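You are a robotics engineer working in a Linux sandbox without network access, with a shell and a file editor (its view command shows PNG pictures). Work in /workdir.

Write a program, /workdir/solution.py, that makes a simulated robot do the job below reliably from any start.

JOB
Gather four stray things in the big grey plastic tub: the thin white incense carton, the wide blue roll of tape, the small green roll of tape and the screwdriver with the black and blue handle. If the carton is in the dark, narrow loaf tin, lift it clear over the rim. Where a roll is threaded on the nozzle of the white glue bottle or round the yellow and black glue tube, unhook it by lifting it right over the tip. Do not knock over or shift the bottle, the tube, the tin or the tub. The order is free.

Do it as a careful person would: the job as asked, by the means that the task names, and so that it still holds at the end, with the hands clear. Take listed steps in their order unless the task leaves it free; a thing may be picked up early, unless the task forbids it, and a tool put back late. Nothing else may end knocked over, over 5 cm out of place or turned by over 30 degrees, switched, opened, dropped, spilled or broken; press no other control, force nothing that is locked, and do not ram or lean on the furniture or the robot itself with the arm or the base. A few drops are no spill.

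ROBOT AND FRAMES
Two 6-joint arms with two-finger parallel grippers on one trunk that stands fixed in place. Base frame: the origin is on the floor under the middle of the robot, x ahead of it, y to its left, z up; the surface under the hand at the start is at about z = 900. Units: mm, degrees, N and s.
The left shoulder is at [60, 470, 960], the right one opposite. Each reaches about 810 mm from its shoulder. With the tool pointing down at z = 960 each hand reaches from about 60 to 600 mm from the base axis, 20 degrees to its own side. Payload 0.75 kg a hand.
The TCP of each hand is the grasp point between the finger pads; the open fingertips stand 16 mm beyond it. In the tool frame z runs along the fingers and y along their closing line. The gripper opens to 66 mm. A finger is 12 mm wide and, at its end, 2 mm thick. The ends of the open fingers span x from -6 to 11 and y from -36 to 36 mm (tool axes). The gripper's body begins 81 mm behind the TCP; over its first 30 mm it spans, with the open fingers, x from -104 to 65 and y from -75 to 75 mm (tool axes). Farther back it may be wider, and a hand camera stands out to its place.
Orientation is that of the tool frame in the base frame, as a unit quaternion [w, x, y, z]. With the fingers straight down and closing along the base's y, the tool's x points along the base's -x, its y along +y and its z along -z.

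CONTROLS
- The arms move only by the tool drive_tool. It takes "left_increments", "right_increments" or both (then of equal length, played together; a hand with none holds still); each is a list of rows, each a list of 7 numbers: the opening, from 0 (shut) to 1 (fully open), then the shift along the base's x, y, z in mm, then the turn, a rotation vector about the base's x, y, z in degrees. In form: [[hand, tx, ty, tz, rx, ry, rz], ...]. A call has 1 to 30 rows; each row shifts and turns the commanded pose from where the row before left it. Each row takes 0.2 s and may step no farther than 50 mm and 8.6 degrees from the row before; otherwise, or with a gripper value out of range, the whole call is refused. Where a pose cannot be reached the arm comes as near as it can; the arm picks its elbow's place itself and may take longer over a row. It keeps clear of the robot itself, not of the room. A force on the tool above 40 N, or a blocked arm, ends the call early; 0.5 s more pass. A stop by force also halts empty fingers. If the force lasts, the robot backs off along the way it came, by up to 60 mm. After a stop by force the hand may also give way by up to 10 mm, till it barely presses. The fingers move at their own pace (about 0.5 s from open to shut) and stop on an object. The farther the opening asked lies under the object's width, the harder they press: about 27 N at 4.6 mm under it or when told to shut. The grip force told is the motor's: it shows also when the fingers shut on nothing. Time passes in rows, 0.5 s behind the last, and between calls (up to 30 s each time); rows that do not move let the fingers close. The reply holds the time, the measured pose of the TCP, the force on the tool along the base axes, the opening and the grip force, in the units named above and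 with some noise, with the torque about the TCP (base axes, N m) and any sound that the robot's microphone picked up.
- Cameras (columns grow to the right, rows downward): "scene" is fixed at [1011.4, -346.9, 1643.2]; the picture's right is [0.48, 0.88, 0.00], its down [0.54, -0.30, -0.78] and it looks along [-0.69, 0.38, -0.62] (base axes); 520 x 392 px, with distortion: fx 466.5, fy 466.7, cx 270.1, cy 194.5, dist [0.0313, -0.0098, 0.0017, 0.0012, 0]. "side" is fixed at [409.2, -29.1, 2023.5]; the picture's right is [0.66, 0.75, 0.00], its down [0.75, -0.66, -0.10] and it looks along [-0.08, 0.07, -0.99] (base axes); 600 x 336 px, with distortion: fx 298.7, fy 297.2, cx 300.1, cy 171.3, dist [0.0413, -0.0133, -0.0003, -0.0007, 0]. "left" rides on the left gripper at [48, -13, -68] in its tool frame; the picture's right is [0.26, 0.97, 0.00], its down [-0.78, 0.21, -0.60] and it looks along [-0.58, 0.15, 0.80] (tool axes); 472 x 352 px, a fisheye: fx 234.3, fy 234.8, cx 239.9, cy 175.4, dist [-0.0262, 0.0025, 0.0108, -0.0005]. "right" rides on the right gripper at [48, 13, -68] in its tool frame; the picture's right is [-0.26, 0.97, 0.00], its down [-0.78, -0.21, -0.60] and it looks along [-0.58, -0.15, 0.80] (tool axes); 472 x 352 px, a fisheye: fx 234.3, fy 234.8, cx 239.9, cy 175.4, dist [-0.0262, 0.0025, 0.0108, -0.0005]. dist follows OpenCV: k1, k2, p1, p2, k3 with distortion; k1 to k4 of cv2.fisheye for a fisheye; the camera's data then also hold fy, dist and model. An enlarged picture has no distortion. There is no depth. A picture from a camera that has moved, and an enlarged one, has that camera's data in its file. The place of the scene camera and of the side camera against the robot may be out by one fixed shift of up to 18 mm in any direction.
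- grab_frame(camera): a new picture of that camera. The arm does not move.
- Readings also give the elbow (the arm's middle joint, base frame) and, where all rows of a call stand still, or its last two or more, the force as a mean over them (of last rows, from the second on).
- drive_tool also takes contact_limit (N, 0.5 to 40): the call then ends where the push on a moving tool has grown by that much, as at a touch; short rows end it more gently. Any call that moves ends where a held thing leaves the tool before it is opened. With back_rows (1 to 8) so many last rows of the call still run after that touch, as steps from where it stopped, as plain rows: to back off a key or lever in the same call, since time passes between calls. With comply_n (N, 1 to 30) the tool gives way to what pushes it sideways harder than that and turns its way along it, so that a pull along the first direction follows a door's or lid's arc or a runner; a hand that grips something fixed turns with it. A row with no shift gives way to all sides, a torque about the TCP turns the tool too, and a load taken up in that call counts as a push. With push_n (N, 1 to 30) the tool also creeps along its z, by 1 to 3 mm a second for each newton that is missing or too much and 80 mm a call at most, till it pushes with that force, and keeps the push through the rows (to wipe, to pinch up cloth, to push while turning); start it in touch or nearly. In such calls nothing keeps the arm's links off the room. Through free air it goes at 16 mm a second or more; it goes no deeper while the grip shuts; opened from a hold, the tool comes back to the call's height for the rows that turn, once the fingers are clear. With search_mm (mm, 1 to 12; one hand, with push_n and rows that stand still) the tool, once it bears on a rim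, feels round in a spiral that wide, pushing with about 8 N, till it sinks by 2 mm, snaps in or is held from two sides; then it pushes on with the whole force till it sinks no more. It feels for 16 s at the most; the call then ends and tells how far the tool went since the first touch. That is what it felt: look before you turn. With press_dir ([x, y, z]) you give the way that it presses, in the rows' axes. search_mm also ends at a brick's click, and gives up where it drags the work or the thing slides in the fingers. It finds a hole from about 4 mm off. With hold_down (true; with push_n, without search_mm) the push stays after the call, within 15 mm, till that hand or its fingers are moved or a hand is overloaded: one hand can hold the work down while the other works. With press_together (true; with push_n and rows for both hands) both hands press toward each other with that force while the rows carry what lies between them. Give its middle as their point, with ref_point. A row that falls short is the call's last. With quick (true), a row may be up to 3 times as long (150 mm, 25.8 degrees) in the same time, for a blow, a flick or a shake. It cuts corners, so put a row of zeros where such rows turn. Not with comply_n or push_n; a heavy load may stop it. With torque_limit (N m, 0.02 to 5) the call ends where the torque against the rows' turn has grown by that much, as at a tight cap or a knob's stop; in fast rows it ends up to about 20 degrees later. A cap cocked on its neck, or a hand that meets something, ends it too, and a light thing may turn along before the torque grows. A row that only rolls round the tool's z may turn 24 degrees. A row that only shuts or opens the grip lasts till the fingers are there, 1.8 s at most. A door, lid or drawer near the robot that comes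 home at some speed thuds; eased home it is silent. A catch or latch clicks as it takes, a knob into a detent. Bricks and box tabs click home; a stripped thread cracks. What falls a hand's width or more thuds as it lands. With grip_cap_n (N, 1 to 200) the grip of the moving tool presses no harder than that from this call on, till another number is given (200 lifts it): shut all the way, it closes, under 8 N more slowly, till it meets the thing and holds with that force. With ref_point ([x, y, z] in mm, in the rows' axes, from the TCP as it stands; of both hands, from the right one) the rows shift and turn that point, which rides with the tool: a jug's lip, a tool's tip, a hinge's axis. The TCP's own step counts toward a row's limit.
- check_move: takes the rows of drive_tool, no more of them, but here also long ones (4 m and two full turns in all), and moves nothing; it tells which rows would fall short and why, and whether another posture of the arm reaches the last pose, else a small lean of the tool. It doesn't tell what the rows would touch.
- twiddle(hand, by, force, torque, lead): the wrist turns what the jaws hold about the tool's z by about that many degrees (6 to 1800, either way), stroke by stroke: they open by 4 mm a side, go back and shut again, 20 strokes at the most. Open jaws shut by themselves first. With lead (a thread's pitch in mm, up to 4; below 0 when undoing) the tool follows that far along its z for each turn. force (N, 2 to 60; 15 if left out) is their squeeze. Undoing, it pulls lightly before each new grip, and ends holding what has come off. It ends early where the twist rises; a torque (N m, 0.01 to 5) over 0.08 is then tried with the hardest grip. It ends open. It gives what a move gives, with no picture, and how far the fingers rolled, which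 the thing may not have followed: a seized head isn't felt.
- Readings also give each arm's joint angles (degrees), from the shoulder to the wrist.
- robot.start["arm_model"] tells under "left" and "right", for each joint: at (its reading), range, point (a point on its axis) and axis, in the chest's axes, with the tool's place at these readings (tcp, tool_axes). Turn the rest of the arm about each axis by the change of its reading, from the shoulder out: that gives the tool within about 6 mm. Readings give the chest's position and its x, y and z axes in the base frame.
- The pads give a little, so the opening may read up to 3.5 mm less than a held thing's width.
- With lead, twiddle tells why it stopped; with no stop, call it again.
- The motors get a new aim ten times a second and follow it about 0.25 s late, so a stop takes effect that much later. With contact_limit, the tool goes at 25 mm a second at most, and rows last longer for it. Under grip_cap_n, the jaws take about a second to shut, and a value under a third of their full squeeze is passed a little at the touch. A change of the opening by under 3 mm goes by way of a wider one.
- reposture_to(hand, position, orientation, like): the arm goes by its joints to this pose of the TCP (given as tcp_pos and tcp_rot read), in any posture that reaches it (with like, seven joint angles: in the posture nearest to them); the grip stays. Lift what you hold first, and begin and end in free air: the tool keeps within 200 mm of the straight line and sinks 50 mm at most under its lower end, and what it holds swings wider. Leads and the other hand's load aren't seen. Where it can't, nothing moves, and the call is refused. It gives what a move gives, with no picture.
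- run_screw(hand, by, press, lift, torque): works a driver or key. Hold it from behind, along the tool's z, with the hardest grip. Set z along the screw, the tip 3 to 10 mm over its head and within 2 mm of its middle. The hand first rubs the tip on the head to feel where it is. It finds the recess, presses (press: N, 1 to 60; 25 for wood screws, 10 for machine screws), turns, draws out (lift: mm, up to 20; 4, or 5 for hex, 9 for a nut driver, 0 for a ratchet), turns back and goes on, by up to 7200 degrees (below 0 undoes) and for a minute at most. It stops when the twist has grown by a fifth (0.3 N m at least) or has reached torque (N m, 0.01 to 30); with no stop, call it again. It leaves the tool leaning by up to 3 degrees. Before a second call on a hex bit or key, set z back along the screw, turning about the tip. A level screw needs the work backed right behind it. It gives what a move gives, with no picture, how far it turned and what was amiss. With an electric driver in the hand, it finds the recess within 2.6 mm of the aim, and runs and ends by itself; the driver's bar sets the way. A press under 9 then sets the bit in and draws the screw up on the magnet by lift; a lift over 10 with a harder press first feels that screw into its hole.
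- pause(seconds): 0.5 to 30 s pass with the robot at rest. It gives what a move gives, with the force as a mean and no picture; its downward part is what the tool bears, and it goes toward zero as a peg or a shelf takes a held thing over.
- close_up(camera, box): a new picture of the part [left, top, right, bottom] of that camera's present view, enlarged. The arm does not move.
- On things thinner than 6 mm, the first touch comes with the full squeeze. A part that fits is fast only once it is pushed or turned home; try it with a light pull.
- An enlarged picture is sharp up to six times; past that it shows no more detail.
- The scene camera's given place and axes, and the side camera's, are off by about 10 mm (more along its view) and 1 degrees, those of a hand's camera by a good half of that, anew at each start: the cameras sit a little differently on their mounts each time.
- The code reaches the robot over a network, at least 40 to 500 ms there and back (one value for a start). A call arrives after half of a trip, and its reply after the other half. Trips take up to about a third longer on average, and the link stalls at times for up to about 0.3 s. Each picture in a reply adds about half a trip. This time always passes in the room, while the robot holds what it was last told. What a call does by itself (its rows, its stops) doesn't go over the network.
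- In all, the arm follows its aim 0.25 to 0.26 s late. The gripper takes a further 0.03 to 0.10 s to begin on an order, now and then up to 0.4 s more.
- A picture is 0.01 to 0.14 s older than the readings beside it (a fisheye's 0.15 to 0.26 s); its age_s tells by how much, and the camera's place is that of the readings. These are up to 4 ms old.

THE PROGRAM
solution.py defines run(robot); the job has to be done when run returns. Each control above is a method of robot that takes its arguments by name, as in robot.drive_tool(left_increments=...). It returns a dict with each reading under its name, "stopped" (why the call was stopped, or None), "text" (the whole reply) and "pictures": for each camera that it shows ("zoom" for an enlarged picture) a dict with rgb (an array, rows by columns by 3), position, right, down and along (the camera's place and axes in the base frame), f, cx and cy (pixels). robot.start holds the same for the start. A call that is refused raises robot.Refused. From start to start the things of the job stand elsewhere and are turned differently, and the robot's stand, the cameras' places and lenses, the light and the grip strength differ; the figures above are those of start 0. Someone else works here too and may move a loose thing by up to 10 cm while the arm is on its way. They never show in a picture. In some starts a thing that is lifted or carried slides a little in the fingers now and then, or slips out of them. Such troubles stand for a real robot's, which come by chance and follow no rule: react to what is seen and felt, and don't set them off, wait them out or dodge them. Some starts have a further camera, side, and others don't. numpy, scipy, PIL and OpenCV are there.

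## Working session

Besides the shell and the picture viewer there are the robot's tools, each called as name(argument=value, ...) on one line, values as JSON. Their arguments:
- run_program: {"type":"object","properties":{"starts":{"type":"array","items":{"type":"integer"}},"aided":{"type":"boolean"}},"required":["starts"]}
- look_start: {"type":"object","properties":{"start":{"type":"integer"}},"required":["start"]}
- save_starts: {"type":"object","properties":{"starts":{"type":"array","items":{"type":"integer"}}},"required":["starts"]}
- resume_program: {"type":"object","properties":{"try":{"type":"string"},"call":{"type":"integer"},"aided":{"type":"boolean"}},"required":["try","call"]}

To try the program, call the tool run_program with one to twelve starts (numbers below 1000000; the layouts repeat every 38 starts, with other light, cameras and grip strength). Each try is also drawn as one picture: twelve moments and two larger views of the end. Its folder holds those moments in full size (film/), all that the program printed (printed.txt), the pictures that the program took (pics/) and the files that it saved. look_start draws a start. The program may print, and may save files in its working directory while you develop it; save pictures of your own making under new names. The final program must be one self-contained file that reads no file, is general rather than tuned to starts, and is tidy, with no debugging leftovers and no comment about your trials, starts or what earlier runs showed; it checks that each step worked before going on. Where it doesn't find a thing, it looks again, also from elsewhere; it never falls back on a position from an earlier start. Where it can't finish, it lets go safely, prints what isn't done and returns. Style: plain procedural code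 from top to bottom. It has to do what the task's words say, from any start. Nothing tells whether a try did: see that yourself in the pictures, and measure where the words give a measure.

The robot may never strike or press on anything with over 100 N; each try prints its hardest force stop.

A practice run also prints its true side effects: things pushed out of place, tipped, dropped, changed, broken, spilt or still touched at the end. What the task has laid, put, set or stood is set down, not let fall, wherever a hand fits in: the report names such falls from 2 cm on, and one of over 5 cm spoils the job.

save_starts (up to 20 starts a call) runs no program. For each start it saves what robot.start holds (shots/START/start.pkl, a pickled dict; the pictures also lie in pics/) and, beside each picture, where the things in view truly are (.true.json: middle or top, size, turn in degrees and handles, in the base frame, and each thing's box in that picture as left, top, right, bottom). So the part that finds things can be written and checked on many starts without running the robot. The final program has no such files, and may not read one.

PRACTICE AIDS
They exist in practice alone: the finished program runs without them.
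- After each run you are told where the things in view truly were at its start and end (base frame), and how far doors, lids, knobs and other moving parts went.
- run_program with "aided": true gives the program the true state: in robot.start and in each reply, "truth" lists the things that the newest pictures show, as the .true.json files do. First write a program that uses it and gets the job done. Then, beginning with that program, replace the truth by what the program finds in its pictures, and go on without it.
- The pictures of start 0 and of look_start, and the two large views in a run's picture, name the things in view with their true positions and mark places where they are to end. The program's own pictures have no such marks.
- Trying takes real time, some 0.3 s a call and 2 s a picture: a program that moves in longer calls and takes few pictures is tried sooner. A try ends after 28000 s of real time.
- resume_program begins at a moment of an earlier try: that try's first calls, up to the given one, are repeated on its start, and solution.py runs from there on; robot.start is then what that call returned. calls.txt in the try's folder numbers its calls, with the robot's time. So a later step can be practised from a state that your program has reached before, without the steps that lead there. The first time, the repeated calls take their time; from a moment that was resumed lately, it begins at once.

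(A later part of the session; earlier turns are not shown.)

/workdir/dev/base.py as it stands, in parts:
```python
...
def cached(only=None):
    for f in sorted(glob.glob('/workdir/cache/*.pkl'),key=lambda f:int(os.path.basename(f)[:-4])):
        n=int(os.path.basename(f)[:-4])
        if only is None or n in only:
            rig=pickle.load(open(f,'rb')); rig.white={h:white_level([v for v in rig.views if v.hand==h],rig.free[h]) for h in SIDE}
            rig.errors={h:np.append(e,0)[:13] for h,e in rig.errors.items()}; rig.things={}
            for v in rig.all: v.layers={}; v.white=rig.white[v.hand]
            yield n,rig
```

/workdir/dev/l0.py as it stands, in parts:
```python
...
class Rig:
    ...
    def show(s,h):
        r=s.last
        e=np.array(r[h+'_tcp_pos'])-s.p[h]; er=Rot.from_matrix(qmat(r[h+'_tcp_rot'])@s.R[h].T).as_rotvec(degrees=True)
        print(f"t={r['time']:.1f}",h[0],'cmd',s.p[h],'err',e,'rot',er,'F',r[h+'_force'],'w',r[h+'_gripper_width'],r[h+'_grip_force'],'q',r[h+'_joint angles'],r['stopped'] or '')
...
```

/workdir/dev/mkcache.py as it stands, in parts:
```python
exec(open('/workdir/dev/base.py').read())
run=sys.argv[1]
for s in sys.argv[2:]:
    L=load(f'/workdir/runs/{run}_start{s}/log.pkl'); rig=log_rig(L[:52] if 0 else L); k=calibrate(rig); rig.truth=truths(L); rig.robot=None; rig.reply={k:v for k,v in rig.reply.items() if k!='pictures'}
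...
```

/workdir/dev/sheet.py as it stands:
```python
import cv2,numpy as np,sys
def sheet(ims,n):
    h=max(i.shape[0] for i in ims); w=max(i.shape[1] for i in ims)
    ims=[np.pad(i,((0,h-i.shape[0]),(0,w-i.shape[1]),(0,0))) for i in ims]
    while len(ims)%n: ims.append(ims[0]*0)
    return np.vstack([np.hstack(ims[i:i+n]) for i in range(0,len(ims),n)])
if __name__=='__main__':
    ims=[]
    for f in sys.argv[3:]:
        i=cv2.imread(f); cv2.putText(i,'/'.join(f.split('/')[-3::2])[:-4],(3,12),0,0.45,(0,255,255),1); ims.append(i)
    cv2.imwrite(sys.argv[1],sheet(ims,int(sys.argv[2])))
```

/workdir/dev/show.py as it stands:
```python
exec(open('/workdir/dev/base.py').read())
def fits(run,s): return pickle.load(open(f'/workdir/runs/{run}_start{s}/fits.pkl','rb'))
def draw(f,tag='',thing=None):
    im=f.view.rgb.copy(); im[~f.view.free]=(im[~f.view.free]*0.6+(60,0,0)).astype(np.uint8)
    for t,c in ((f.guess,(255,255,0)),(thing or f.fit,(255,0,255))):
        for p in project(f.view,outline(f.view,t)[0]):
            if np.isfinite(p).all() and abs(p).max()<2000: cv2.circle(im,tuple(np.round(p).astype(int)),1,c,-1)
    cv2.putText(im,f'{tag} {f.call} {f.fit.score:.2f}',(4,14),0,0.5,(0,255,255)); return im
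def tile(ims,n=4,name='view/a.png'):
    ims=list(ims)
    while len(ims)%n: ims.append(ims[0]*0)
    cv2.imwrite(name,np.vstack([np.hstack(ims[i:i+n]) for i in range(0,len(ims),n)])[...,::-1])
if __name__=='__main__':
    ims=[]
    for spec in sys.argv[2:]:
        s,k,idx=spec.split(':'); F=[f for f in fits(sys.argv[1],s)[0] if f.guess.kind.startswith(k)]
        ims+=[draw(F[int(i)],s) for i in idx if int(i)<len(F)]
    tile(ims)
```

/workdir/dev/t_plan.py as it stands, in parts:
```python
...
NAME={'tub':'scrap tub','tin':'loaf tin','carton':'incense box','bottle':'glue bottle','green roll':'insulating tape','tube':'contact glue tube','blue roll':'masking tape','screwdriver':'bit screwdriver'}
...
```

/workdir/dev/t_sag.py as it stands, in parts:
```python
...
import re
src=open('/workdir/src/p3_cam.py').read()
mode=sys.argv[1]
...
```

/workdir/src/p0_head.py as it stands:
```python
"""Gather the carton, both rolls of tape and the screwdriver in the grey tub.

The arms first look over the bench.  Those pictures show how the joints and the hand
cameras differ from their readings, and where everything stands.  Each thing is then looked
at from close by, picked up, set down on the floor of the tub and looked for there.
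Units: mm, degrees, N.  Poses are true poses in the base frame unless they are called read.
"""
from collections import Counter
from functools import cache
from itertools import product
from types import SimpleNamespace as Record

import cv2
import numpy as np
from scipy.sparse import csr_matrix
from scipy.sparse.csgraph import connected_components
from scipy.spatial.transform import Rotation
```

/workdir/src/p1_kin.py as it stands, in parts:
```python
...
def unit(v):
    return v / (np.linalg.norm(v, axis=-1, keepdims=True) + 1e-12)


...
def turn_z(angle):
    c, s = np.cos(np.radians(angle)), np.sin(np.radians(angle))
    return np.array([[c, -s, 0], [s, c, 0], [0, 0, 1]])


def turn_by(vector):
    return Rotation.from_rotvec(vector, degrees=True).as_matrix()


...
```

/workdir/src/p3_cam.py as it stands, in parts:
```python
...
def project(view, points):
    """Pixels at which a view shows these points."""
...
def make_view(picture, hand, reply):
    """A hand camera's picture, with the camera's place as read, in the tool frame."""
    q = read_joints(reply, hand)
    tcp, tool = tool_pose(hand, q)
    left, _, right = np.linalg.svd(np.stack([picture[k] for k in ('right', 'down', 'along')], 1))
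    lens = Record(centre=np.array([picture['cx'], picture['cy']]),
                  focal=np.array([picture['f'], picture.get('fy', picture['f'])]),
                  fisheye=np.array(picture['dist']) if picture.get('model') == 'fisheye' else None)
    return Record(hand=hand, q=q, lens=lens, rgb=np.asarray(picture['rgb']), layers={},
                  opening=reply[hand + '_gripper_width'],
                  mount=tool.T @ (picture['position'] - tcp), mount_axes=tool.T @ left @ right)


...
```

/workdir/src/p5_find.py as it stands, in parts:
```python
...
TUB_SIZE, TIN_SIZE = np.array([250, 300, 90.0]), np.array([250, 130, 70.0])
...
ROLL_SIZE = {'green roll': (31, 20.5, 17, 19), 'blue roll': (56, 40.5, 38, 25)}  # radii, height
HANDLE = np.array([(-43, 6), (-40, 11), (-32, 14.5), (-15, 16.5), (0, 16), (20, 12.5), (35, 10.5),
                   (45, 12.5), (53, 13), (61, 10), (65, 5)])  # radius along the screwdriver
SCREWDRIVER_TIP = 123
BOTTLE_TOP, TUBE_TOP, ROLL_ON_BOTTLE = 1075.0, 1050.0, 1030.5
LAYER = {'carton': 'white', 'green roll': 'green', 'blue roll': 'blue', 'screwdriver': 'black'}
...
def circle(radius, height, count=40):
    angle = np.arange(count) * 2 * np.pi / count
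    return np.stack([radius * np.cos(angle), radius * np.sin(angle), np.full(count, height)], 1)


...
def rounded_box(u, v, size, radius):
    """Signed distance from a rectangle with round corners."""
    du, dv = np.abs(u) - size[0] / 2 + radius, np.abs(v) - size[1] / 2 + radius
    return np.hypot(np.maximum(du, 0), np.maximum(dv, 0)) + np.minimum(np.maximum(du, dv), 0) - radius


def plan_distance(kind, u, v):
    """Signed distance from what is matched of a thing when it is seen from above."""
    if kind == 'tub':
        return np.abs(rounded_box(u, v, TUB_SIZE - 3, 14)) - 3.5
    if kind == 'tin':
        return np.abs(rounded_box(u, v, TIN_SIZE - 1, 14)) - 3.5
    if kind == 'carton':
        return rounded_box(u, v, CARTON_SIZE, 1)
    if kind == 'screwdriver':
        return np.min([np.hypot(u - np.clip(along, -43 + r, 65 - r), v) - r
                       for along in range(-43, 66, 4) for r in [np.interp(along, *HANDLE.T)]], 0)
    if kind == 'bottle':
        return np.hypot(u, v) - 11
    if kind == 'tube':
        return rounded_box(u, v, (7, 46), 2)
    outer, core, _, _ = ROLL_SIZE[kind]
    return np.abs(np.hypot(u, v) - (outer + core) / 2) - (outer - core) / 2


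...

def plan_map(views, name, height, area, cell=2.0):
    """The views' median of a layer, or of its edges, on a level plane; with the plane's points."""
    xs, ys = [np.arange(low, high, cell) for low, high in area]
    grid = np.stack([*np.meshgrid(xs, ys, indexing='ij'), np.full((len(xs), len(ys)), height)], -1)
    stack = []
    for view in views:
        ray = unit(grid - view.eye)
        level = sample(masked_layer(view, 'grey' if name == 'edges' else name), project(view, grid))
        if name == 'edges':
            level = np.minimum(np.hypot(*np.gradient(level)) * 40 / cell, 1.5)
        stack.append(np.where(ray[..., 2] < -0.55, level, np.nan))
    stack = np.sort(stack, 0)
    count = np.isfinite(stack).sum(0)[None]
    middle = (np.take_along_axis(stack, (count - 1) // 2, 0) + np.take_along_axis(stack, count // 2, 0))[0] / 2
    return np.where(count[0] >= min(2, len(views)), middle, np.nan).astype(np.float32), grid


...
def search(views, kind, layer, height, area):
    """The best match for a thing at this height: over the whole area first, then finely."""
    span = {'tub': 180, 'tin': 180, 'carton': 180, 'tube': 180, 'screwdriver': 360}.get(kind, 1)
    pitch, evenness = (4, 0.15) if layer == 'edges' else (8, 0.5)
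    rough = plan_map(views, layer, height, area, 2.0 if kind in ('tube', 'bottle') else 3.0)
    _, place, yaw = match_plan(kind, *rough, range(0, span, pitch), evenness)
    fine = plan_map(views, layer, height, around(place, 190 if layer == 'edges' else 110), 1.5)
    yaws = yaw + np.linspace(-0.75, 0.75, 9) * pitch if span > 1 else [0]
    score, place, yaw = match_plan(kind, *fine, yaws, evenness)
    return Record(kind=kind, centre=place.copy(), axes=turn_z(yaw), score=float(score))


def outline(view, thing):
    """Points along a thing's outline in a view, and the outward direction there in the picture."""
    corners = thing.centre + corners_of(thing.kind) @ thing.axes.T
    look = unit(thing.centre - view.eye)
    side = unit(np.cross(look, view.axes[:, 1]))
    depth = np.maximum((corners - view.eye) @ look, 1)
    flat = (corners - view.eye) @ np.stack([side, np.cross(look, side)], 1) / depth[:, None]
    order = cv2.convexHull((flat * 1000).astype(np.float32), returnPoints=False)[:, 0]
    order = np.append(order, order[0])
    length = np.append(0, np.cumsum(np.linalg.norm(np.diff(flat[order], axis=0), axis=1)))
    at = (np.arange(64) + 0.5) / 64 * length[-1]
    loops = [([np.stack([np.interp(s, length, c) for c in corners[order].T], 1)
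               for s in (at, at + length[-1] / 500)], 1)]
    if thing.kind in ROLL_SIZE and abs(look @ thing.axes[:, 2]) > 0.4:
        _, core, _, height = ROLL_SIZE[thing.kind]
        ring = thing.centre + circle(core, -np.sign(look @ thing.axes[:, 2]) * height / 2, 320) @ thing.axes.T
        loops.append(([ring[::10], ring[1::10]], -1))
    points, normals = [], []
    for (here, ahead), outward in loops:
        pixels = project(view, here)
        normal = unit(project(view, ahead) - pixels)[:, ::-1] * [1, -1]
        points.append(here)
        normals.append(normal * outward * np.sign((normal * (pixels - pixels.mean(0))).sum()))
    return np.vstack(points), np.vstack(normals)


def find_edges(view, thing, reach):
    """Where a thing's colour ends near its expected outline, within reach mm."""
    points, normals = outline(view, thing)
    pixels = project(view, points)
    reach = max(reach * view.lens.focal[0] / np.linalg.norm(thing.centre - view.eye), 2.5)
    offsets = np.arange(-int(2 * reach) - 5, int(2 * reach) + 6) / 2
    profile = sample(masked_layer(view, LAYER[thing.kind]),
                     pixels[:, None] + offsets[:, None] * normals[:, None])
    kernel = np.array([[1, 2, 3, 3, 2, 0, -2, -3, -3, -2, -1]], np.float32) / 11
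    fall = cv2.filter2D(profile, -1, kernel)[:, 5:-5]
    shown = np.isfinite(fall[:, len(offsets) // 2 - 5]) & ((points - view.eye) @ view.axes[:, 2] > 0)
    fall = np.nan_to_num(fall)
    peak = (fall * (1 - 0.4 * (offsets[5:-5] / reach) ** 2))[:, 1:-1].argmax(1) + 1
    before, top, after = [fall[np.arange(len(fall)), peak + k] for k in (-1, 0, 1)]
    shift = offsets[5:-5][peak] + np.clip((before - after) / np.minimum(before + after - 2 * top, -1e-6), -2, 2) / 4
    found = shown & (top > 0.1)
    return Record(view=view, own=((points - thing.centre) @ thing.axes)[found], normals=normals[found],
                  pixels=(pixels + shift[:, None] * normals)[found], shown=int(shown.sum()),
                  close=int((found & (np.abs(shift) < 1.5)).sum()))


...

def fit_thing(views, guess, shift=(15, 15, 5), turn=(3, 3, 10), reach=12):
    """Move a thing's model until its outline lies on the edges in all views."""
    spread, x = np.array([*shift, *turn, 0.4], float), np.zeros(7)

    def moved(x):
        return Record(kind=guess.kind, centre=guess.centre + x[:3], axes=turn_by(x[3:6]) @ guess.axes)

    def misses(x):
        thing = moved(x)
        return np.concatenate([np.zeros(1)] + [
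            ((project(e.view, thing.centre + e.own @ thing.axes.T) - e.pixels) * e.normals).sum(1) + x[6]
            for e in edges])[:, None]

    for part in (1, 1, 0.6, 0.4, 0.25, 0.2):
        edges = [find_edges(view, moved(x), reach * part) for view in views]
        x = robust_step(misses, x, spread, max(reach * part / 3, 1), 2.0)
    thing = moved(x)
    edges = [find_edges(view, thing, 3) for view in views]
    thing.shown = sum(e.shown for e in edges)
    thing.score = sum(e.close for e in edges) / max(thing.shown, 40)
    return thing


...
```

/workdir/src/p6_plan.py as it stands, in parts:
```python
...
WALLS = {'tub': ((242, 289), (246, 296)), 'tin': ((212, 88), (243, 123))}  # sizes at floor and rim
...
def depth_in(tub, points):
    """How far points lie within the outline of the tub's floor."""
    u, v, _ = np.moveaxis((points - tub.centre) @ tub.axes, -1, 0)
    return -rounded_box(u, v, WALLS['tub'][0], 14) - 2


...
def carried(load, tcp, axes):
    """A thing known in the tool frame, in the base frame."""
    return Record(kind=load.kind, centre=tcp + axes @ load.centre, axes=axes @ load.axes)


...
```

```bash
cd /workdir && python - <<'E'
import re
p='src/p5_find.py'; s=open(p).read()
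s=s.replace("return np.abs(rounded_box(u, v, TIN_SIZE - 1, 14)) - 3.5","return np.abs(rounded_box(u, v, TIN_SIZE - 8, 14)) - 7")
s=s.replace("pitch, evenness = (4, 0.15) if","pitch, evenness = (4, 0.2) if")
s=s.replace('''def plan_map(views,''','''def in_sight(view, points):
    """Which points are not hidden by the walls of the tub or the tin."""
    shown = np.ones(points.shape[:-1], bool)
    for box in view.boxes:
        share = np.clip((box.centre[2] - points[..., 2:]) / np.maximum(view.eye[2] - points[..., 2:], 1), 0, 1)
        here, at_rim = [rounded_box(*np.moveaxis((p - box.centre) @ box.axes[:, :2], -1, 0), WALLS[box.kind][1], 14)
                        for p in (points, points + share * (view.eye - points))]
        shown &= (share[..., 0] == 0) | (at_rim * np.sign(here) > 7)
    return shown


def plan_map(views,''')
s=s.replace('''        stack.append(np.where(ray[..., 2] < -0.55, level, np.nan))''','''        elif name in LAYER.values():
            level[~in_sight(view, grid)] = np.nan
        stack.append(np.where(ray[..., 2] < -0.55, level, np.nan))''')
s=s.replace('''    at = (np.arange(64) + 0.5) / 64 * length[-1]''','''    at = (np.arange(96) + 0.5) / 96 * length[-1]''')
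s=s.replace('''ring[::10], ring[1::10]''','''ring[::8], ring[1::8]''')
s=s.replace('''    shown = np.isfinite(fall[:, len(offsets) // 2 - 5]) & ((points - view.eye) @ view.axes[:, 2] > 0)
''','''    shown = np.isfinite(fall[:, len(offsets) // 2 - 5]) & in_sight(view, points)
''')
s=s.replace('''    found = shown & (top > 0.1)
    return Record(view=view, own=((points - thing.centre) @ thing.axes)[found], normals=normals[found],
                  pixels=(pixels + shift[:, None] * normals)[found], shown=int(shown.sum()),
                  close=int((found & (np.abs(shift) < 1.5)).sum()))
''','''    found = shown & (top > max(0.1, 0.3 * np.median(np.append(top[shown], 0))))
    sense = unit(np.stack([((project(view, points + axis) - pixels) * normals).sum(1)
                           for axis in thing.axes.T[:2]], 1))
    return Record(view=view, own=((points - thing.centre) @ thing.axes)[found], normals=normals[found],
                  pixels=(pixels + shift[:, None] * normals)[found],
                  shown=sense[shown], close=sense[found & (np.abs(shift) * scale < max(1.5 * scale, 1))])
''')
s=s.replace('''    reach = max(reach * view.lens.focal[0] / np.linalg.norm(thing.centre - view.eye), 2.5)
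''','''    scale = np.linalg.norm(thing.centre - view.eye) / view.lens.focal[0]
    reach = max(reach / scale, 2.5)
''')
s=s.replace('''def fit_thing(views, guess, shift=(15, 15, 5), turn=(3, 3, 10), reach=12):
    """Move a thing's model until its outline lies on the edges in all views."""
    spread, x = np.array([*shift, *turn, 0.4], float), np.zeros(7)

    def moved(x):
        return Record(kind=guess.kind, centre=guess.centre + x[:3], axes=turn_by(x[3:6]) @ guess.axes)
''','''def fit_thing(views, guess, shift=(15, 15, 5), turn=(3, 3, 10), reach=12, frame=np.eye(3)):
    """Move a thing's model, by about shift and turn in this frame, until its outline lies on the edges.

    Its score is the share of the outline that does so, counted in the direction where that is least.
    """
    spread, x = np.array([*shift, *turn, 0.4], float), np.zeros(7)

    def moved(x):
        return Record(kind=guess.kind, centre=guess.centre + frame @ x[:3], axes=turn_by(frame @ x[3:6]) @ guess.axes)
''')
s=s.replace('''    thing.shown = sum(e.shown for e in edges)
    thing.score = sum(e.close for e in edges) / max(thing.shown, 40)
''','''    close, shown = [np.vstack([np.zeros((1, 2))] + [getattr(e, part) for e in edges]) for part in ('close', 'shown')]
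    thing.score = eigvalsh(close.T @ close, shown.T @ shown + np.eye(2))[0]
    thing.shown = len(shown); thing.plain = len(close) / len(shown)
''')
open(p,'w').write(s)
p='src/p0_head.py'; s=open(p).read()
s=s.replace("from scipy.sparse import","from scipy.linalg import eigvalsh\nfrom scipy.sparse import"); open(p,'w').write(s)
p='src/p3_cam.py'; s=open(p).read()
s=s.replace("layers={},","layers={}, boxes=[],"); open(p,'w').write(s)
p='dev/base.py'; s=open(p).read()
s=s.replace("for v in rig.all: v.layers={};","for v in rig.all: v.boxes=[]; v.layers={};"); open(p,'w').write(s)
E
cat > dev/t_look.py <<'E'
exec(open('/workdir/dev/show.py').read().split("if __name__")[0])
exec(open('/workdir/dev/t_plan.py').read().split("if __name__")[0])
def true_of(f):
    t=[t for t in f.truth or [] if t['name']==NAME[f.guess.kind]]
    return t[0] if t else None
def off(fit,t):
    c=fit.centre+(fit.axes[:,0]*40 if fit.kind=='screwdriver' else 0); return c-t['centre']
def looks(run,starts):
    for s in starts:
        F,RIG=fits(run,s)
        for f in F:
            f.s=s; f.view.boxes=[RIG.things['tub'],RIG.things['tin']]; f.held=f.args[0][1]==2; v=f.view
            if f.held:
                v.eye=v.tcp+v.tool@v.eye; v.axes=v.tool@v.axes; f.guess=carried(f.guess,v.tcp,v.tool)
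            f.true=true_of(f); yield f
S10=[0,1,2,3,5,6,7,9,12,13,16,25]
if __name__=='__main__':
    R={}
    for f in looks('010',S10):
        if f.held or not f.true: continue
        t=fit_thing([f.view],f.guess,*f.args); e=off(t,f.true)
        wrong=[]
        for d in ((30,0,0),(-30,0,0),(0,25,0),(15,0,0),(-60,0,0)):
            g=Record(kind=t.kind,centre=t.centre+t.axes@d,axes=t.axes); w=fit_thing([f.view],g,*f.args)
            if np.linalg.norm(w.centre-t.centre)>6: wrong.append(w.score)
        R.setdefault((t.kind,depth_in(f.view.boxes[0],t.centre)>0),[]).append('%d.%d %.2f/%.2f e%.0f w%.2f'%(f.s,f.call,t.score,t.plain,np.linalg.norm(e[:2]),max(wrong+[0])))
    for k,v in R.items(): print(k,' | '.join(v))
E
python dev/t_look.py
```

```text
('blue roll', np.False_) 0.53 0.29/0.56 e4 w0.01 | 0.55 0.36/0.60 e4 w0.03 | 1.53 0.42/0.64 e0 w0.00 | 1.55 0.63/0.73 e1 w0.06 | 2.53 0.41/0.62 e4 w0.00 | 2.55 0.41/0.69 e4 w0.01 | 3.53 0.50/0.75 e4 w0.02 | 3.55 0.62/0.70 e4 w0.02 | 5.53 0.43/0.73 e5 w0.00 | 5.55 0.50/0.69 e6 w0.06 | 6.53 0.52/0.80 e13 w0.00 | 6.55 0.52/0.75 e13 w0.06 | 7.53 0.50/0.71 e3 w0.00 | 7.55 0.52/0.71 e2 w0.02 | 9.53 0.50/0.75 e3 w0.01 | 9.55 0.54/0.69 e3 w0.04 | 12.53 0.55/0.77 e2 w0.01 | 12.55 0.55/0.74 e1 w0.04 | 13.53 0.57/0.77 e8 w0.02 | 13.55 0.59/0.71 e8 w0.03 | 16.53 0.54/0.78 e3 w0.00 | 16.55 0.48/0.69 e3 w0.05 | 25.53 0.53/0.77 e1 w0.00 | 25.55 0.54/0.77 e1 w0.01
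('blue roll', np.True_) 0.73 0.86/0.93 e3 w0.00 | 1.72 0.90/0.97 e2 w0.00 | 2.70 0.89/0.98 e3 w0.00 | 3.73 0.88/0.94 e6 w0.00 | 5.72 0.85/0.93 e4 w0.00 | 6.73 0.97/1.00 e13 w0.00 | 7.71 0.93/0.98 e4 w0.00 | 9.72 0.94/1.00 e4 w0.00 | 12.70 0.90/0.96 e0 w0.00 | 13.73 0.93/0.97 e5 w0.01 | 16.70 0.97/1.00 e4 w0.01 | 25.72 0.97/1.00 e1 w0.00
('screwdriver', np.False_) 0.77 0.59/0.67 e1 w0.14 | 0.79 0.56/0.61 e1 w0.20 | 1.76 0.62/0.67 e3 w0.24 | 1.78 0.60/0.65 e3 w0.15 | 2.74 0.49/0.55 e5 w0.19 | 2.76 0.54/0.59 e6 w0.31 | 3.77 0.62/0.65 e13 w0.05 | 3.79 0.52/0.57 e12 w0.11 | 5.76 0.56/0.68 e3 w0.06 | 5.78 0.62/0.71 e3 w0.07 | 6.77 0.62/0.68 e9 w0.11 | 6.79 0.62/0.67 e9 w0.25 | 7.75 0.66/0.70 e8 w0.13 | 7.77 0.56/0.60 e8 w0.10 | 9.76 0.61/0.66 e2 w0.12 | 9.78 0.48/0.53 e2 w0.07 | 12.74 0.42/0.52 e5 w0.37 | 12.76 0.70/0.80 e7 w0.10 | 13.77 0.48/0.56 e6 w0.19 | 13.79 0.67/0.78 e7 w0.21 | 16.75 0.73/0.77 e6 w0.09 | 16.77 0.62/0.67 e6 w0.10 | 25.76 0.47/0.55 e8 w0.13 | 25.78 0.52/0.58 e7 w0.15
('screwdriver', np.True_) 0.97 0.56/0.64 e2 w0.23 | 1.92 0.56/0.65 e3 w0.11 | 2.93 0.47/0.53 e4 w0.10 | 3.97 0.69/0.71 e7 w0.05 | 5.95 0.55/0.69 e2 w0.18 | 6.96 0.61/0.66 e11 w0.17 | 7.95 0.49/0.54 e6 w0.22 | 9.96 0.52/0.56 e4 w0.11 | 12.93 0.66/0.92 e4 w0.00 | 13.93 0.43/0.54 e3 w0.10 | 16.94 0.74/0.84 e3 w0.02 | 25.95 0.36/0.55 e6 w0.05
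('carton', np.False_) 0.101 0.84/0.87 e0 w0.14 | 0.103 0.83/0.89 e1 w0.09 | 1.97 0.86/0.93 e4 w0.14 | 1.99 0.83/0.93 e4 w0.16 | 2.97 0.86/0.99 e3 w0.00 | 2.99 0.83/0.97 e2 w0.17 | 3.101 0.86/0.90 e10 w0.14 | 3.103 0.04/0.10 e35 w0.21 | 5.99 0.86/0.90 e3 w0.01 | 5.101 0.83/0.91 e3 w0.16 | 6.100 0.86/0.95 e9 w0.00 | 6.102 0.83/0.93 e9 w0.17 | 7.99 0.86/0.93 e6 w0.14 | 7.101 0.83/0.90 e6 w0.17 | 9.100 0.83/1.00 e3 w0.16 | 9.102 0.80/0.98 e4 w0.26 | 12.97 0.86/1.00 e1 w0.00 | 12.99 0.83/0.97 e1 w0.15 | 13.97 0.86/0.97 e5 w0.25 | 13.99 0.83/0.91 e5 w0.25 | 16.98 0.86/0.93 e5 w0.14 | 16.100 0.00/0.75 e38 w0.83 | 25.99 0.86/1.00 e5 w0.14 | 25.101 0.00/0.83 e25 w0.83
('carton', np.True_) 0.118 0.53/0.57 e10 w0.40 | 1.116 0.86/1.00 e3 w0.00 | 2.116 0.86/1.00 e2 w0.05 | 5.117 0.86/0.98 e3 w0.00 | 6.118 0.86/0.88 e10 w0.13 | 7.119 0.54/0.95 e5 w0.29 | 9.116 0.83/1.00 e1 w0.14 | 12.116 0.00/1.00 e3 w0.00 | 13.116 0.86/0.93 e4 w0.14 | 16.117 0.00/0.77 e40 w0.83 | 25.119 0.00/0.52 e29 w0.63
('green roll', np.False_) 0.122 0.64/0.77 e3 w0.08 | 0.124 0.65/0.76 e3 w0.12 | 1.120 0.74/0.85 e1 w0.12 | 1.122 0.66/0.80 e1 w0.13 | 2.120 0.77/0.86 e4 w0.01 | 2.122 0.68/0.81 e4 w0.10 | 3.109 0.79/0.88 e3 w0.01 | 3.111 0.67/0.80 e3 w0.10 | 5.121 0.82/0.90 e4 w0.04 | 5.123 0.71/0.80 e4 w0.01 | 6.122 0.83/0.91 e12 w0.01 | 6.124 0.71/0.80 e12 w0.01 | 7.123 0.63/0.77 e3 w0.11 | 7.125 0.59/0.68 e3 w0.14 | 9.120 0.76/0.86 e3 w0.02 | 9.122 0.63/0.75 e3 w0.02 | 12.120 0.75/0.85 e2 w0.01 | 12.122 0.67/0.80 e1 w0.16 | 13.120 0.69/0.82 e9 w0.02 | 13.122 0.64/0.75 e10 w0.04 | 16.121 0.82/0.90 e4 w0.02 | 16.123 0.67/0.79 e4 w0.01 | 25.123 0.76/0.85 e1 w0.13 | 25.125 0.62/0.74 e1 w0.14
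('green roll', np.True_) 0.140 0.97/1.00 e3 w0.00 | 1.135 0.95/0.98 e1 w0.01 | 2.137 0.99/1.00 e2 w0.01 | 3.127 0.77/0.88 e6 w0.01 | 6.141 0.93/0.97 e11 w0.02 | 7.139 0.98/1.00 e2 w0.01 | 9.138 0.87/0.93 e3 w0.01 | 12.138 0.91/0.96 e3 w0.00 | 13.135 0.98/1.00 e6 w0.01 | 16.139 0.43/0.53 e3 w0.04 | 25.141 0.76/0.88 e2 w0.01
```

```bash
cd /workdir && cat > /tmp/x.py <<'E'
exec(open('/workdir/dev/t_look.py').read().split("if __name__")[0])
def detail(f,t,size=330):
    v=f.view; P=project(v,outline(v,t)[0]); lo=np.maximum(P.min(0)-12,0); hi=np.minimum(P.max(0)+12,(472,352)); c=(lo+hi)/2; r=(hi-lo).max()/2; k=size/2/r
    im=cv2.warpAffine(v.rgb,np.array([[k,0,size/2-k*c[0]],[0,k,size/2-k*c[1]]]),(size,size),flags=cv2.INTER_CUBIC)
    im=(255*(im/255)**0.6).astype(np.uint8)
    e=find_edges(v,t,3)
    for p in P: cv2.circle(im,tuple(np.round((p-c)*k+size/2).astype(int)),1,(255,255,0),-1)
    for p in e.pixels: cv2.circle(im,tuple(np.round((p-c)*k+size/2).astype(int)),1,(255,0,0),-1)
    cv2.putText(im,'%d.%d %.2f'%(f.s,f.call,t.score),(4,14),0,0.5,(0,0,255)); return im
ims=[]
for f in looks('010',[0,2,12,13,25]):
    if (f.s,f.call) in [(0,77),(2,76),(12,74),(12,76),(13,77),(25,95),(0,53),(2,55)]:
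        ims.append(detail(f,fit_thing([f.view],f.guess,*f.args)))
tile(ims)
E
python /tmp/x.py; sed -n '/^def detail/,/return im/p' /tmp/x.py > /tmp/d.py; python - <<'E'
s=open('/workdir/dev/t_look.py').read(); s=s.replace("S10=",open('/tmp/d.py').read()+"S10=",1); open('/workdir/dev/t_look.py','w').write(s)
E
```

```text
Traceback (most recent call last):
  File "/tmp/x.py", line 1, in <module>
    exec(open('/workdir/dev/t_look.py').read().split("if __name__")[0])
    ~~~~^^^^^^^^^^^^^^^^^^^^^^^^^^^^^^^^^^^^^^^^^^^^^^^^^^^^^^^^^^^^^^^
  File "<string>", line 1
    exec(open('/workdir/dev/show.py').read().split("
                                                   ^
SyntaxError: unterminated string literal (detected at line 1)
```

View /workdir/view/a.png

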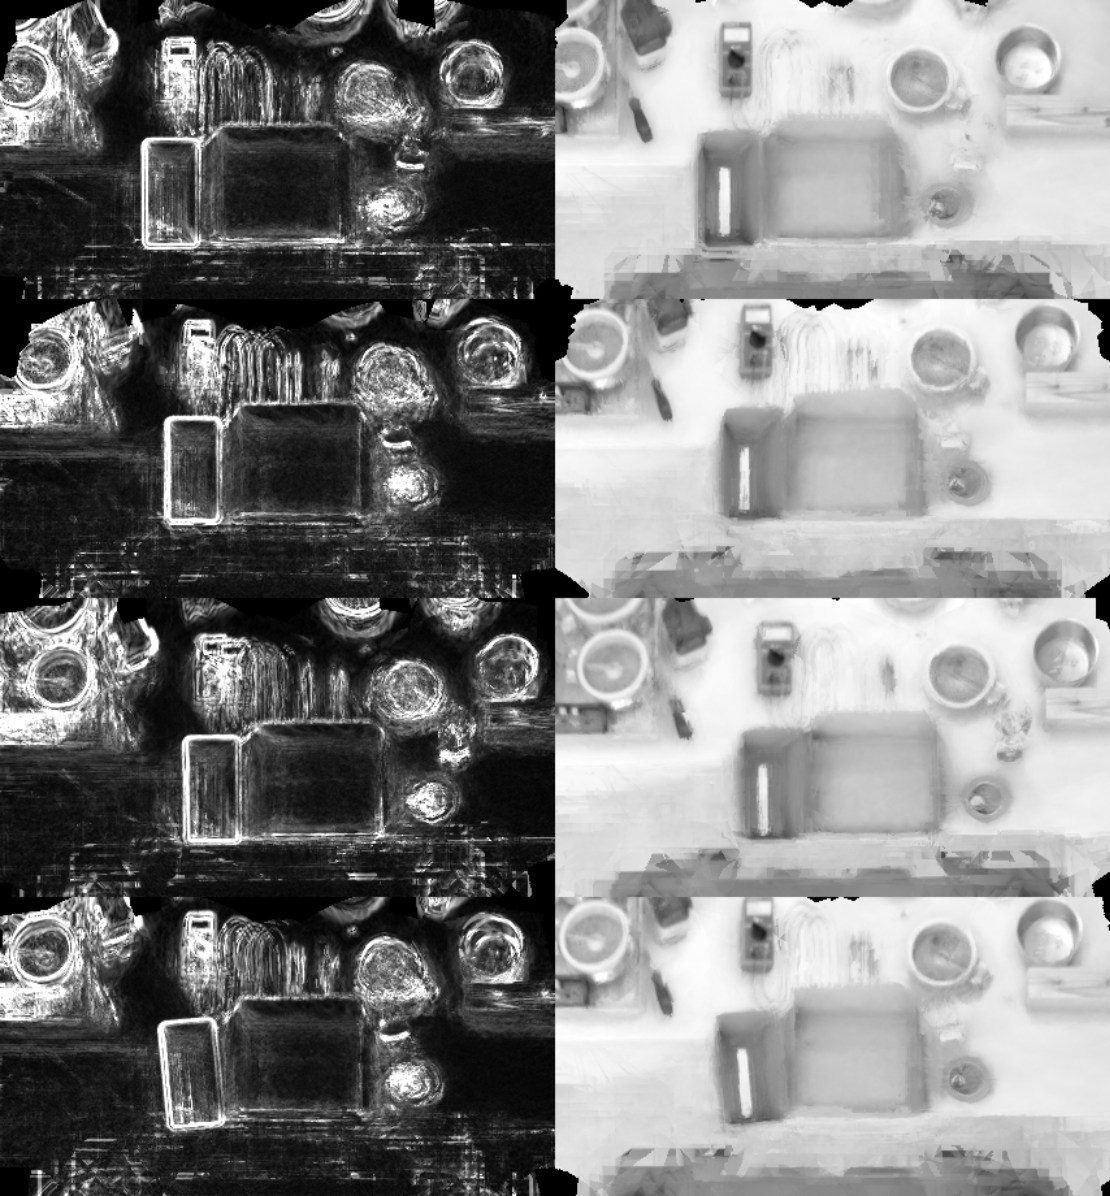

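```bash
cd /workdir && python - <<'E'
s=open('dev/base.py').read()
if 'def use(' not in s:
    s+='''
def use(name):
    src=open(f'/workdir/dev/{name}.py').read(); src=src[:src.rindex('if __name__')]
    exec(src.replace("exec(open('/workdir/dev/base.py').read())",''),globals())
'''
open('dev/base.py','w').write(s)
s=open('dev/t_look.py').read().split('\n',2)[2]
open('dev/t_look.py','w').write("exec(open('/workdir/dev/base.py').read())\nuse('show'); use('t_plan')\n"+s)
E
cat > /tmp/x.py <<'E'
exec(open('/workdir/dev/base.py').read()); use('t_look')
ims=[]
for f in looks('010',[0,2,12,13,25]):
    if (f.s,f.call) in [(0,77),(2,76),(12,74),(12,76),(13,77),(25,95),(0,53),(2,55)]:
        ims.append(detail(f,fit_thing([f.view],f.guess,*f.args),280))
tile(ims,name='view/b.png')
E
python /tmp/x.py && echo ok
```

```text
ok
```

View /workdir/view/b.png

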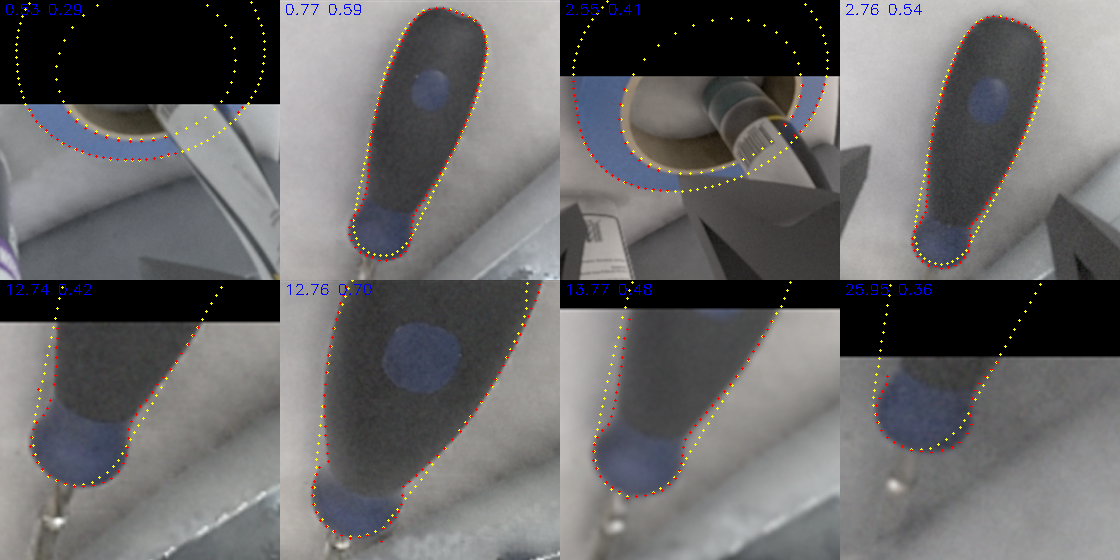

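```bash
cd /workdir && python - <<'E'
p='src/p5_find.py'; s=open(p).read()
s=s.replace('''    if thing.kind in ROLL_SIZE and abs(look''','''    if thing.kind == 'screwdriver':  # the hull bridges the handle's neck
        for line in loops[0][0]:
            along = (line - thing.centre) @ thing.axes[:, 0]
            middle, neck = thing.centre + np.outer(along, thing.axes[:, 0]), (along > 0) & (along < 53)
            line[neck] = (middle + unit(line - middle) * np.interp(along, *HANDLE.T)[:, None])[neck]
    if thing.kind in ROLL_SIZE and abs(look''')
open(p,'w').write(s)
E
cat > /tmp/x.py <<'E'
exec(open('/workdir/dev/base.py').read()); use('t_look')
from scipy.optimize import least_squares
P=[]
for f in looks('010',S10):
    if f.guess.kind=='screwdriver' and not f.held:
        t=fit_thing([f.view],f.guess,*f.args); e=find_edges(f.view,t,3)
        scale=np.linalg.norm(t.centre+e.own@t.axes.T-f.view.eye,axis=1)/234
        m=-((project(f.view,t.centre+e.own@t.axes.T)-e.pixels)*e.normals).sum(1)*scale
        P+=list(zip(e.own[:,0],m)); print('%.2f'%t.score,end=' ')
P=np.array(P); print()
for a in range(-44,68,6):
    k=(P[:,0]>=a)&(P[:,0]<a+6); print(a+3,k.sum(),'%.1f %.1f'%(np.median(P[k,1]),np.std(P[k,1])),end=' | ')
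E
python /tmp/x.py
```

```text
0.45 0.54 0.52 0.18 0.16 0.38 0.50 0.42 0.49 0.54 0.47 0.34 0.45 0.61 0.38 0.51 0.18 0.40 0.75 0.60 0.24 0.34 0.19 0.13 0.72 0.70 0.66 0.87 0.64 0.86 0.64 0.16 0.74 0.66 0.60 0.78 
-41 281 1.4 1.1 | -35 160 0.1 0.7 | -29 153 -0.4 0.4 | -23 143 -0.5 0.4 | -17 156 -0.7 0.4 | -11 134 -0.6 0.4 | -5 135 -0.4 0.3 | 1 136 -0.3 0.4 | 7 131 0.3 0.4 | 13 129 0.5 0.5 | 19 136 0.7 0.5 | 25 138 0.5 0.5 | 31 131 0.2 0.5 | 37 131 -0.3 0.6 | 43 131 -0.6 0.8 | 49 120 0.3 0.7 | 55 161 0.6 0.8 | 61 233 0.0 1.2 | 67 39 -1.0 0.6 | 
```

```bash
cd /workdir && cat > /tmp/x.py <<'E'
exec(open('/workdir/dev/base.py').read()); use('t_look')
FS=[f for f in looks('010',S10) if f.guess.kind=='screwdriver' and not f.held]
HANDLE=np.array([(-45, 6), (-42, 10.5), (-33, 14), (-15, 15.8), (0, 15.6), (20, 13), (39, 10.2),(46, 12), (53, 13.2), (60, 11), (65, 5)],float)
for it in range(7):
    P=[];S=[]
    for f in FS:
        t=fit_thing([f.view],f.guess,*f.args); e=find_edges(f.view,t,4)
        scale=np.linalg.norm(t.centre+e.own@t.axes.T-f.view.eye,axis=1)/234
        m=-((project(f.view,t.centre+e.own@t.axes.T)-e.pixels)*e.normals).sum(1)*scale
        P+=list(zip(e.own[:,0],np.hypot(e.own[:,1],e.own[:,2]),m)); S.append(t.score)
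    P=np.array(P); H=np.vstack([(HANDLE[0,0],0),HANDLE,(HANDLE[-1,0],0)]); n=unit(H[2:]-H[:-2])[:,::-1]*[-1,1]
    near=np.linalg.norm(P[:,None,:2]-HANDLE,axis=2).argmin(1)
    d=np.array([np.median(P[near==i,2]) if (near==i).any() else 0 for i in range(len(HANDLE))])
    print('%.2f %.2f'%(np.median(S),min(S)),d); HANDLE=HANDLE+n*d[:,None]
print(np.round(HANDLE,1).tolist(),np.array(S))
E
python /tmp/x.py
```

```text
0.88 0.24 [ 0.3   0.22 -0.05 -0.08  0.19  0.43  0.1  -0.14  0.46  0.31 -0.65]
0.88 0.49 [ 0.13  0.05 -0.   -0.04  0.03  0.11 -0.03 -0.15  0.11  0.14 -0.38]
0.89 0.69 [ 0.05  0.    0.   -0.01  0.01  0.04 -0.01 -0.07  0.01  0.05 -0.34]
0.89 0.68 [ 0.01 -0.    0.01 -0.01 -0.    0.01 -0.   -0.02  0.01  0.05 -0.09]
0.89 0.65 [ 0.   -0.01  0.   -0.   -0.    0.01 -0.   -0.03 -0.    0.03 -0.13]
0.89 0.65 [-0.01  0.01 -0.   -0.    0.    0.    0.   -0.01  0.01  0.02 -0.08]
0.89 0.65 [-0.01 -0.   -0.    0.   -0.    0.    0.   -0.01  0.    0.02 -0.13]
[[-45.5, 6.1], [-42.1, 10.7], [-33.0, 14.0], [-15.0, 15.7], [0.0, 15.8], [20.1, 13.6], [39.0, 10.3], [46.1, 11.6], [53.0, 13.8], [60.4, 11.5], [63.3, 4.4]] [0.95 0.94 0.87 0.89 0.89 0.92 0.95 0.95 0.91 0.95 0.95 0.95 0.95 0.95 0.95 0.95 0.95 0.9  0.9  0.86 0.89 0.95 0.89 0.71 0.84 0.65 0.84 0.75 0.9  0.86 0.88 0.86 0.88 0.88 0.65 0.87]
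```

```bash
cd /workdir && python - <<'E'
p='src/p5_find.py'; s=open(p).read()
a=s.index("HANDLE = np.array"); b=s.index("SCREWDRIVER_TIP =")
s=s[:a]+'''HANDLE = np.array([(-45.5, 6), (-42, 10.7), (-33, 14), (-15, 15.7), (0, 15.8), (20, 13.6), (39, 10.3),
                   (46, 11.6), (53, 13.8), (60.5, 11.5), (63.5, 4.5)])  # radius along the screwdriver
'''+s[b:]
s=s.replace("np.clip(along, -43 + r, 65 - r)","np.clip(along, -45 + r, 64 - r)").replace("range(-43, 66, 4)","range(-45, 64, 4)")
open(p,'w').write(s)
E
cat > dev/t_hand.py <<'E'
exec(open('/workdir/dev/base.py').read()); use('t_look')
def true_pt(t): return t.centre+(t.axes[:,0]*40 if t.kind=='screwdriver' else 0)
def gauge(Fs):
    A,B=[],[]
    for f in Fs:
        if not f.held and f.true:
            t=fit_thing([f.view],f.guess,*f.args)
            if t.score>0.4: A.append(true_pt(t)); B.append(f.true['centre'])
    A,B=np.array(A),np.array(B); a,b=A-A.mean(0),B-B.mean(0)
    R=turn_z(np.degrees(np.arctan2((a[:,0]*b[:,1]-a[:,1]*b[:,0]).sum(),(a[:,:2]*b[:,:2]).sum())))
    return lambda p:(p-B.mean(0))@R+A.mean(0), np.abs((a@R.T-b)).max(0)
def held_fit(f):
    v=f.view; best=None
    for d in ((0,-15,15,-30,30,-45,45) if f.guess.kind=='carton' else (0,)):
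        g=Record(kind=f.guess.kind,centre=f.guess.centre+f.guess.axes[:,0]*d,axes=f.guess.axes)
        t=fit_thing([v],g,(5,1.5,5),(3,12,2),10,v.tool)
        if best is None or t.score>best.score+0.15: best=t
    return best
if __name__=='__main__':
  R={}
  for s in S10:
    Fs=list(looks('010',[s])); back,res=gauge(Fs); R.setdefault('gauge',[]).append(str(np.round(res,1)))
    for f in Fs:
        if f.held and f.true:
            t=held_fit(f); T=back(np.array(f.true['centre'])); tool=f.view.tool
            tilt=lambda t:np.degrees(np.arcsin(abs(t.axes[2,0])) if t.kind=='screwdriver' else np.arccos(t.axes[2,2]))
            R.setdefault(t.kind,[]).append('%d s%.2f n%d e%.0f>%.0f t%.0f/%.0f'%(s,t.score,t.shown,np.linalg.norm(true_pt(f.guess)-T),np.linalg.norm(true_pt(t)-T),tilt(t),f.true['tilt']))
  for k,v in R.items(): print(k,' | '.join(v))
E
python dev/t_hand.py
```

```text
gauge [6.3 4.8 1. ] | [2.2 2.2 0.9] | [1.2 1.6 0.9] | [2.8 2.5 0.8] | [1.3 3.1 1.1] | [2.1 1.5 0.9] | [2.6 2.9 0.9] | [3.6 6.1 1. ] | [3.1 3.3 0.9] | [2.9 3.7 0.9] | [1.7 0.8 9.1] | [1.8 2.2 0.9]
blue roll 0 s0.81 n23 e1>3 t1/1 | 0 s0.82 n23 e1>3 t2/1 | 0 s0.87 n33 e3>1 t6/5 | 1 s0.86 n29 e2>2 t1/0 | 1 s0.85 n29 e2>1 t3/2 | 1 s0.18 n28 e3>2 t7/7 | 2 s0.79 n34 e5>4 t2/4 | 2 s0.76 n33 e6>4 t1/4 | 2 s0.71 n33 e7>6 t5/2 | 3 s0.91 n38 e2>2 t1/0 | 3 s0.92 n40 e3>2 t2/1 | 3 s0.91 n39 e2>2 t11/10 | 5 s0.85 n29 e1>3 t1/0 | 5 s0.85 n29 e2>3 t1/1 | 5 s0.84 n28 e2>2 t15/15 | 6 s0.76 n26 e7>3 t1/2 | 6 s0.78 n25 e7>4 t1/3 | 6 s0.76 n25 e8>5 t11/14 | 7 s0.74 n22 e6>2 t0/1 | 7 s0.71 n21 e5>3 t1/1 | 7 s0.75 n23 e4>3 t9/9 | 9 s0.84 n28 e5>2 t1/0 | 9 s0.84 n28 e5>2 t2/1 | 9 s0.84 n28 e5>4 t7/8 | 12 s0.84 n30 e4>1 t2/2 | 12 s0.84 n29 e4>2 t3/3 | 12 s0.84 n29 e5>1 t3/3 | 13 s0.93 n51 e6>1 t4/4 | 13 s0.91 n51 e6>2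 t3/4 | 13 s0.78 n58 e5>1 t14/15 | 16 s0.93 n44 e3>1 t2/2 | 16 s0.93 n43 e3>1 t2/2 | 16 s0.93 n43 e5>2 t7/7 | 25 s0.89 n36 e2>2 t0/0 | 25 s0.89 n36 e2>1 t0/0 | 25 s0.79 n35 e3>2 t4/5
screwdriver 0 s0.89 n76 e2>1 t0/92 | 0 s0.73 n77 e4>2 t2/93 | 0 s0.75 n78 e1>2 t7/84 | 1 s0.84 n53 e2>3 t1/92 | 1 s0.60 n52 e3>4 t0/92 | 1 s0.82 n51 e3>4 t8/84 | 2 s0.92 n80 e2>1 t1/92 | 2 s0.87 n80 e2>1 t2/92 | 2 s0.85 n80 e1>2 t5/96 | 3 s0.93 n79 e3>4 t1/92 | 3 s0.83 n78 e5>4 t2/92 | 3 s0.91 n78 e3>4 t13/103 | 5 s0.91 n75 e7>4 t1/92 | 5 s0.88 n75 e7>3 t1/91 | 5 s0.76 n74 e8>3 t13/103 | 6 s0.90 n79 e2>2 t1/92 | 6 s0.88 n81 e2>1 t2/92 | 6 s0.95 n81 e1>2 t1/92 | 7 s0.90 n80 e1>1 t1/92 | 7 s0.87 n79 e2>2 t2/93 | 7 s0.87 n82 e2>3 t6/84 | 9 s0.85 n53 e2>1 t1/91 | 9 s0.80 n53 e3>2 t1/92 | 9 s0.76 n54 e3>6 t2/92 | 12 s0.84 n76 e7>4 t0/92 | 12 s0.79 n75 e6>3 t1/93 | 12 s0.85 n74 e9>2 t14/75 | 13 s0.78 n63 e3>4 t2/92 | 13 s0.68 n64 e3>3 t3/93 | 13 s0.72 n63 e2>2 t5/85 | 16 s0.81 n48 e2>1 t1/92 | 16 s0.45 n48 e2>2 t0/92 | 16 s0.74 n47 e0>4 t16/107 | 25 s0.90 n71 e2>2 t2/92 | 25 s0.82 n72 e1>3 t2/92 | 25 s0.87 n71 e2>1 t8/82
carton 0 s0.72 n46 e3>5 t2/90 | 0 s0.67 n45 e2>2 t0/90 | 0 s0.33 n45 e4>3 t15/76 | 1 s0.75 n55 e4>3 t1/90 | 1 s0.75 n56 e4>4 t1/90 | 1 s0.49 n57 e4>4 t18/104 | 2 s0.75 n41 e1>3 t2/90 | 2 s0.25 n40 e2>2 t1/90 | 2 s0.25 n41 e1>3 t2/90 | 5 s0.78 n59 e2>2 t1/90 | 5 s0.47 n56 e1>1 t1/90 | 5 s0.58 n45 e1>16 t19/102 | 6 s0.80 n58 e2>3 t1/90 | 6 s0.76 n59 e2>3 t1/90 | 6 s0.80 n59 e2>6 t2/88 | 7 s0.80 n56 e3>5 t2/90 | 7 s0.60 n58 e5>5 t1/90 | 7 s0.80 n59 e3>5 t14/78 | 9 s0.50 n21 e5>5 t1/90 | 9 s0.00 n14 e4>5 t1/90 | 9 s0.37 n14 e6>7 t13/99 | 12 s0.67 n50 e2>1 t1/90 | 12 s0.25 n62 e2>29 t5/90 | 12 s0.22 n57 e1>14 t41/124 | 13 s0.76 n56 e2>2 t1/90 | 13 s0.80 n56 e3>2 t2/89 | 13 s0.80 n47 e3>0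 t23/68 | 16 s0.77 n61 e38>20 t7/90 | 16 s0.69 n76 e38>3 t6/90 | 16 s0.86 n76 e38>1 t15/104 | 25 s0.80 n48 e31>2 t1/90 | 25 s0.20 n44 e32>3 t2/90 | 25 s0.80 n54 e30>5 t15/76
green roll 0 s0.63 n117 e2>1 t0/0 | 0 s0.97 n121 e6>2 t4/4 | 0 s0.98 n120 e6>2 t4/4 | 1 s0.64 n116 e2>1 t0/0 | 1 s0.96 n116 e2>1 t0/0 | 1 s0.98 n114 e2>1 t0/0 | 2 s0.60 n118 e1>1 t1/0 | 2 s0.87 n118 e2>2 t1/0 | 2 s0.98 n117 e1>2 t11/11 | 3 s0.74 n115 e1>2 t0/0 | 3 s0.93 n115 e1>1 t0/0 | 3 s0.96 n114 e4>5 t1/1 | 5 s0.72 n115 e3>1 t0/0 | 6 s0.72 n115 e2>2 t0/0 | 6 s0.92 n115 e3>1 t1/1 | 6 s0.98 n115 e3>1 t1/1 | 7 s0.67 n114 e3>3 t1/0 | 7 s0.98 n116 e3>3 t0/0 | 7 s0.96 n114 e2>0 t8/8 | 9 s0.73 n114 e2>3 t0/0 | 9 s0.98 n114 e3>3 t0/0 | 9 s0.98 n113 e4>3 t6/6 | 12 s0.65 n117 e1>1 t0/0 | 12 s0.98 n116 e2>2 t0/0 | 12 s0.96 n117 e3>3 t12/12 | 13 s0.73 n116 e2>2 t0/0 | 13 s0.96 n116 e2>2 t0/0 | 13 s0.98 n116 e1>1 t12/12 | 16 s0.73 n115 e1>1 t0/0 | 16 s0.95 n114 e1>1 t1/0 | 16 s0.98 n114 e2>1 t1/1 | 25 s0.73 n116 e1>2 t0/0 | 25 s0.98 n115 e1>2 t0/0 | 25 s0.98 n115 e1>1 t12/12
```

```bash
cd /workdir && cat > /tmp/x.py <<'E'
exec(open('/workdir/dev/base.py').read()); use('t_look')
ims=[]
for s in (0,12,5):
    H=[f for f in looks('010',[s]) if f.held]
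    for f in H[2::3]:
        v=f.view; im=(255*(v.rgb/255)**0.7).astype(np.uint8); tub=v.boxes[0]
        a=circle(1,0,160); pts=a/np.abs(a[:,:2]/(TUB_SIZE[:2]-3)*2).max(1,keepdims=True)
        for p in project(v,tub.centre+pts@tub.axes.T): cv2.circle(im,tuple(np.round(p).astype(int)),1,(255,255,0),-1)
        ims.append(cv2.resize(im,None,fx=0.65,fy=0.65,interpolation=cv2.INTER_AREA))
tile(ims,name='view/b.png')
E
python /tmp/x.py && echo ok
```

```text
ok
```

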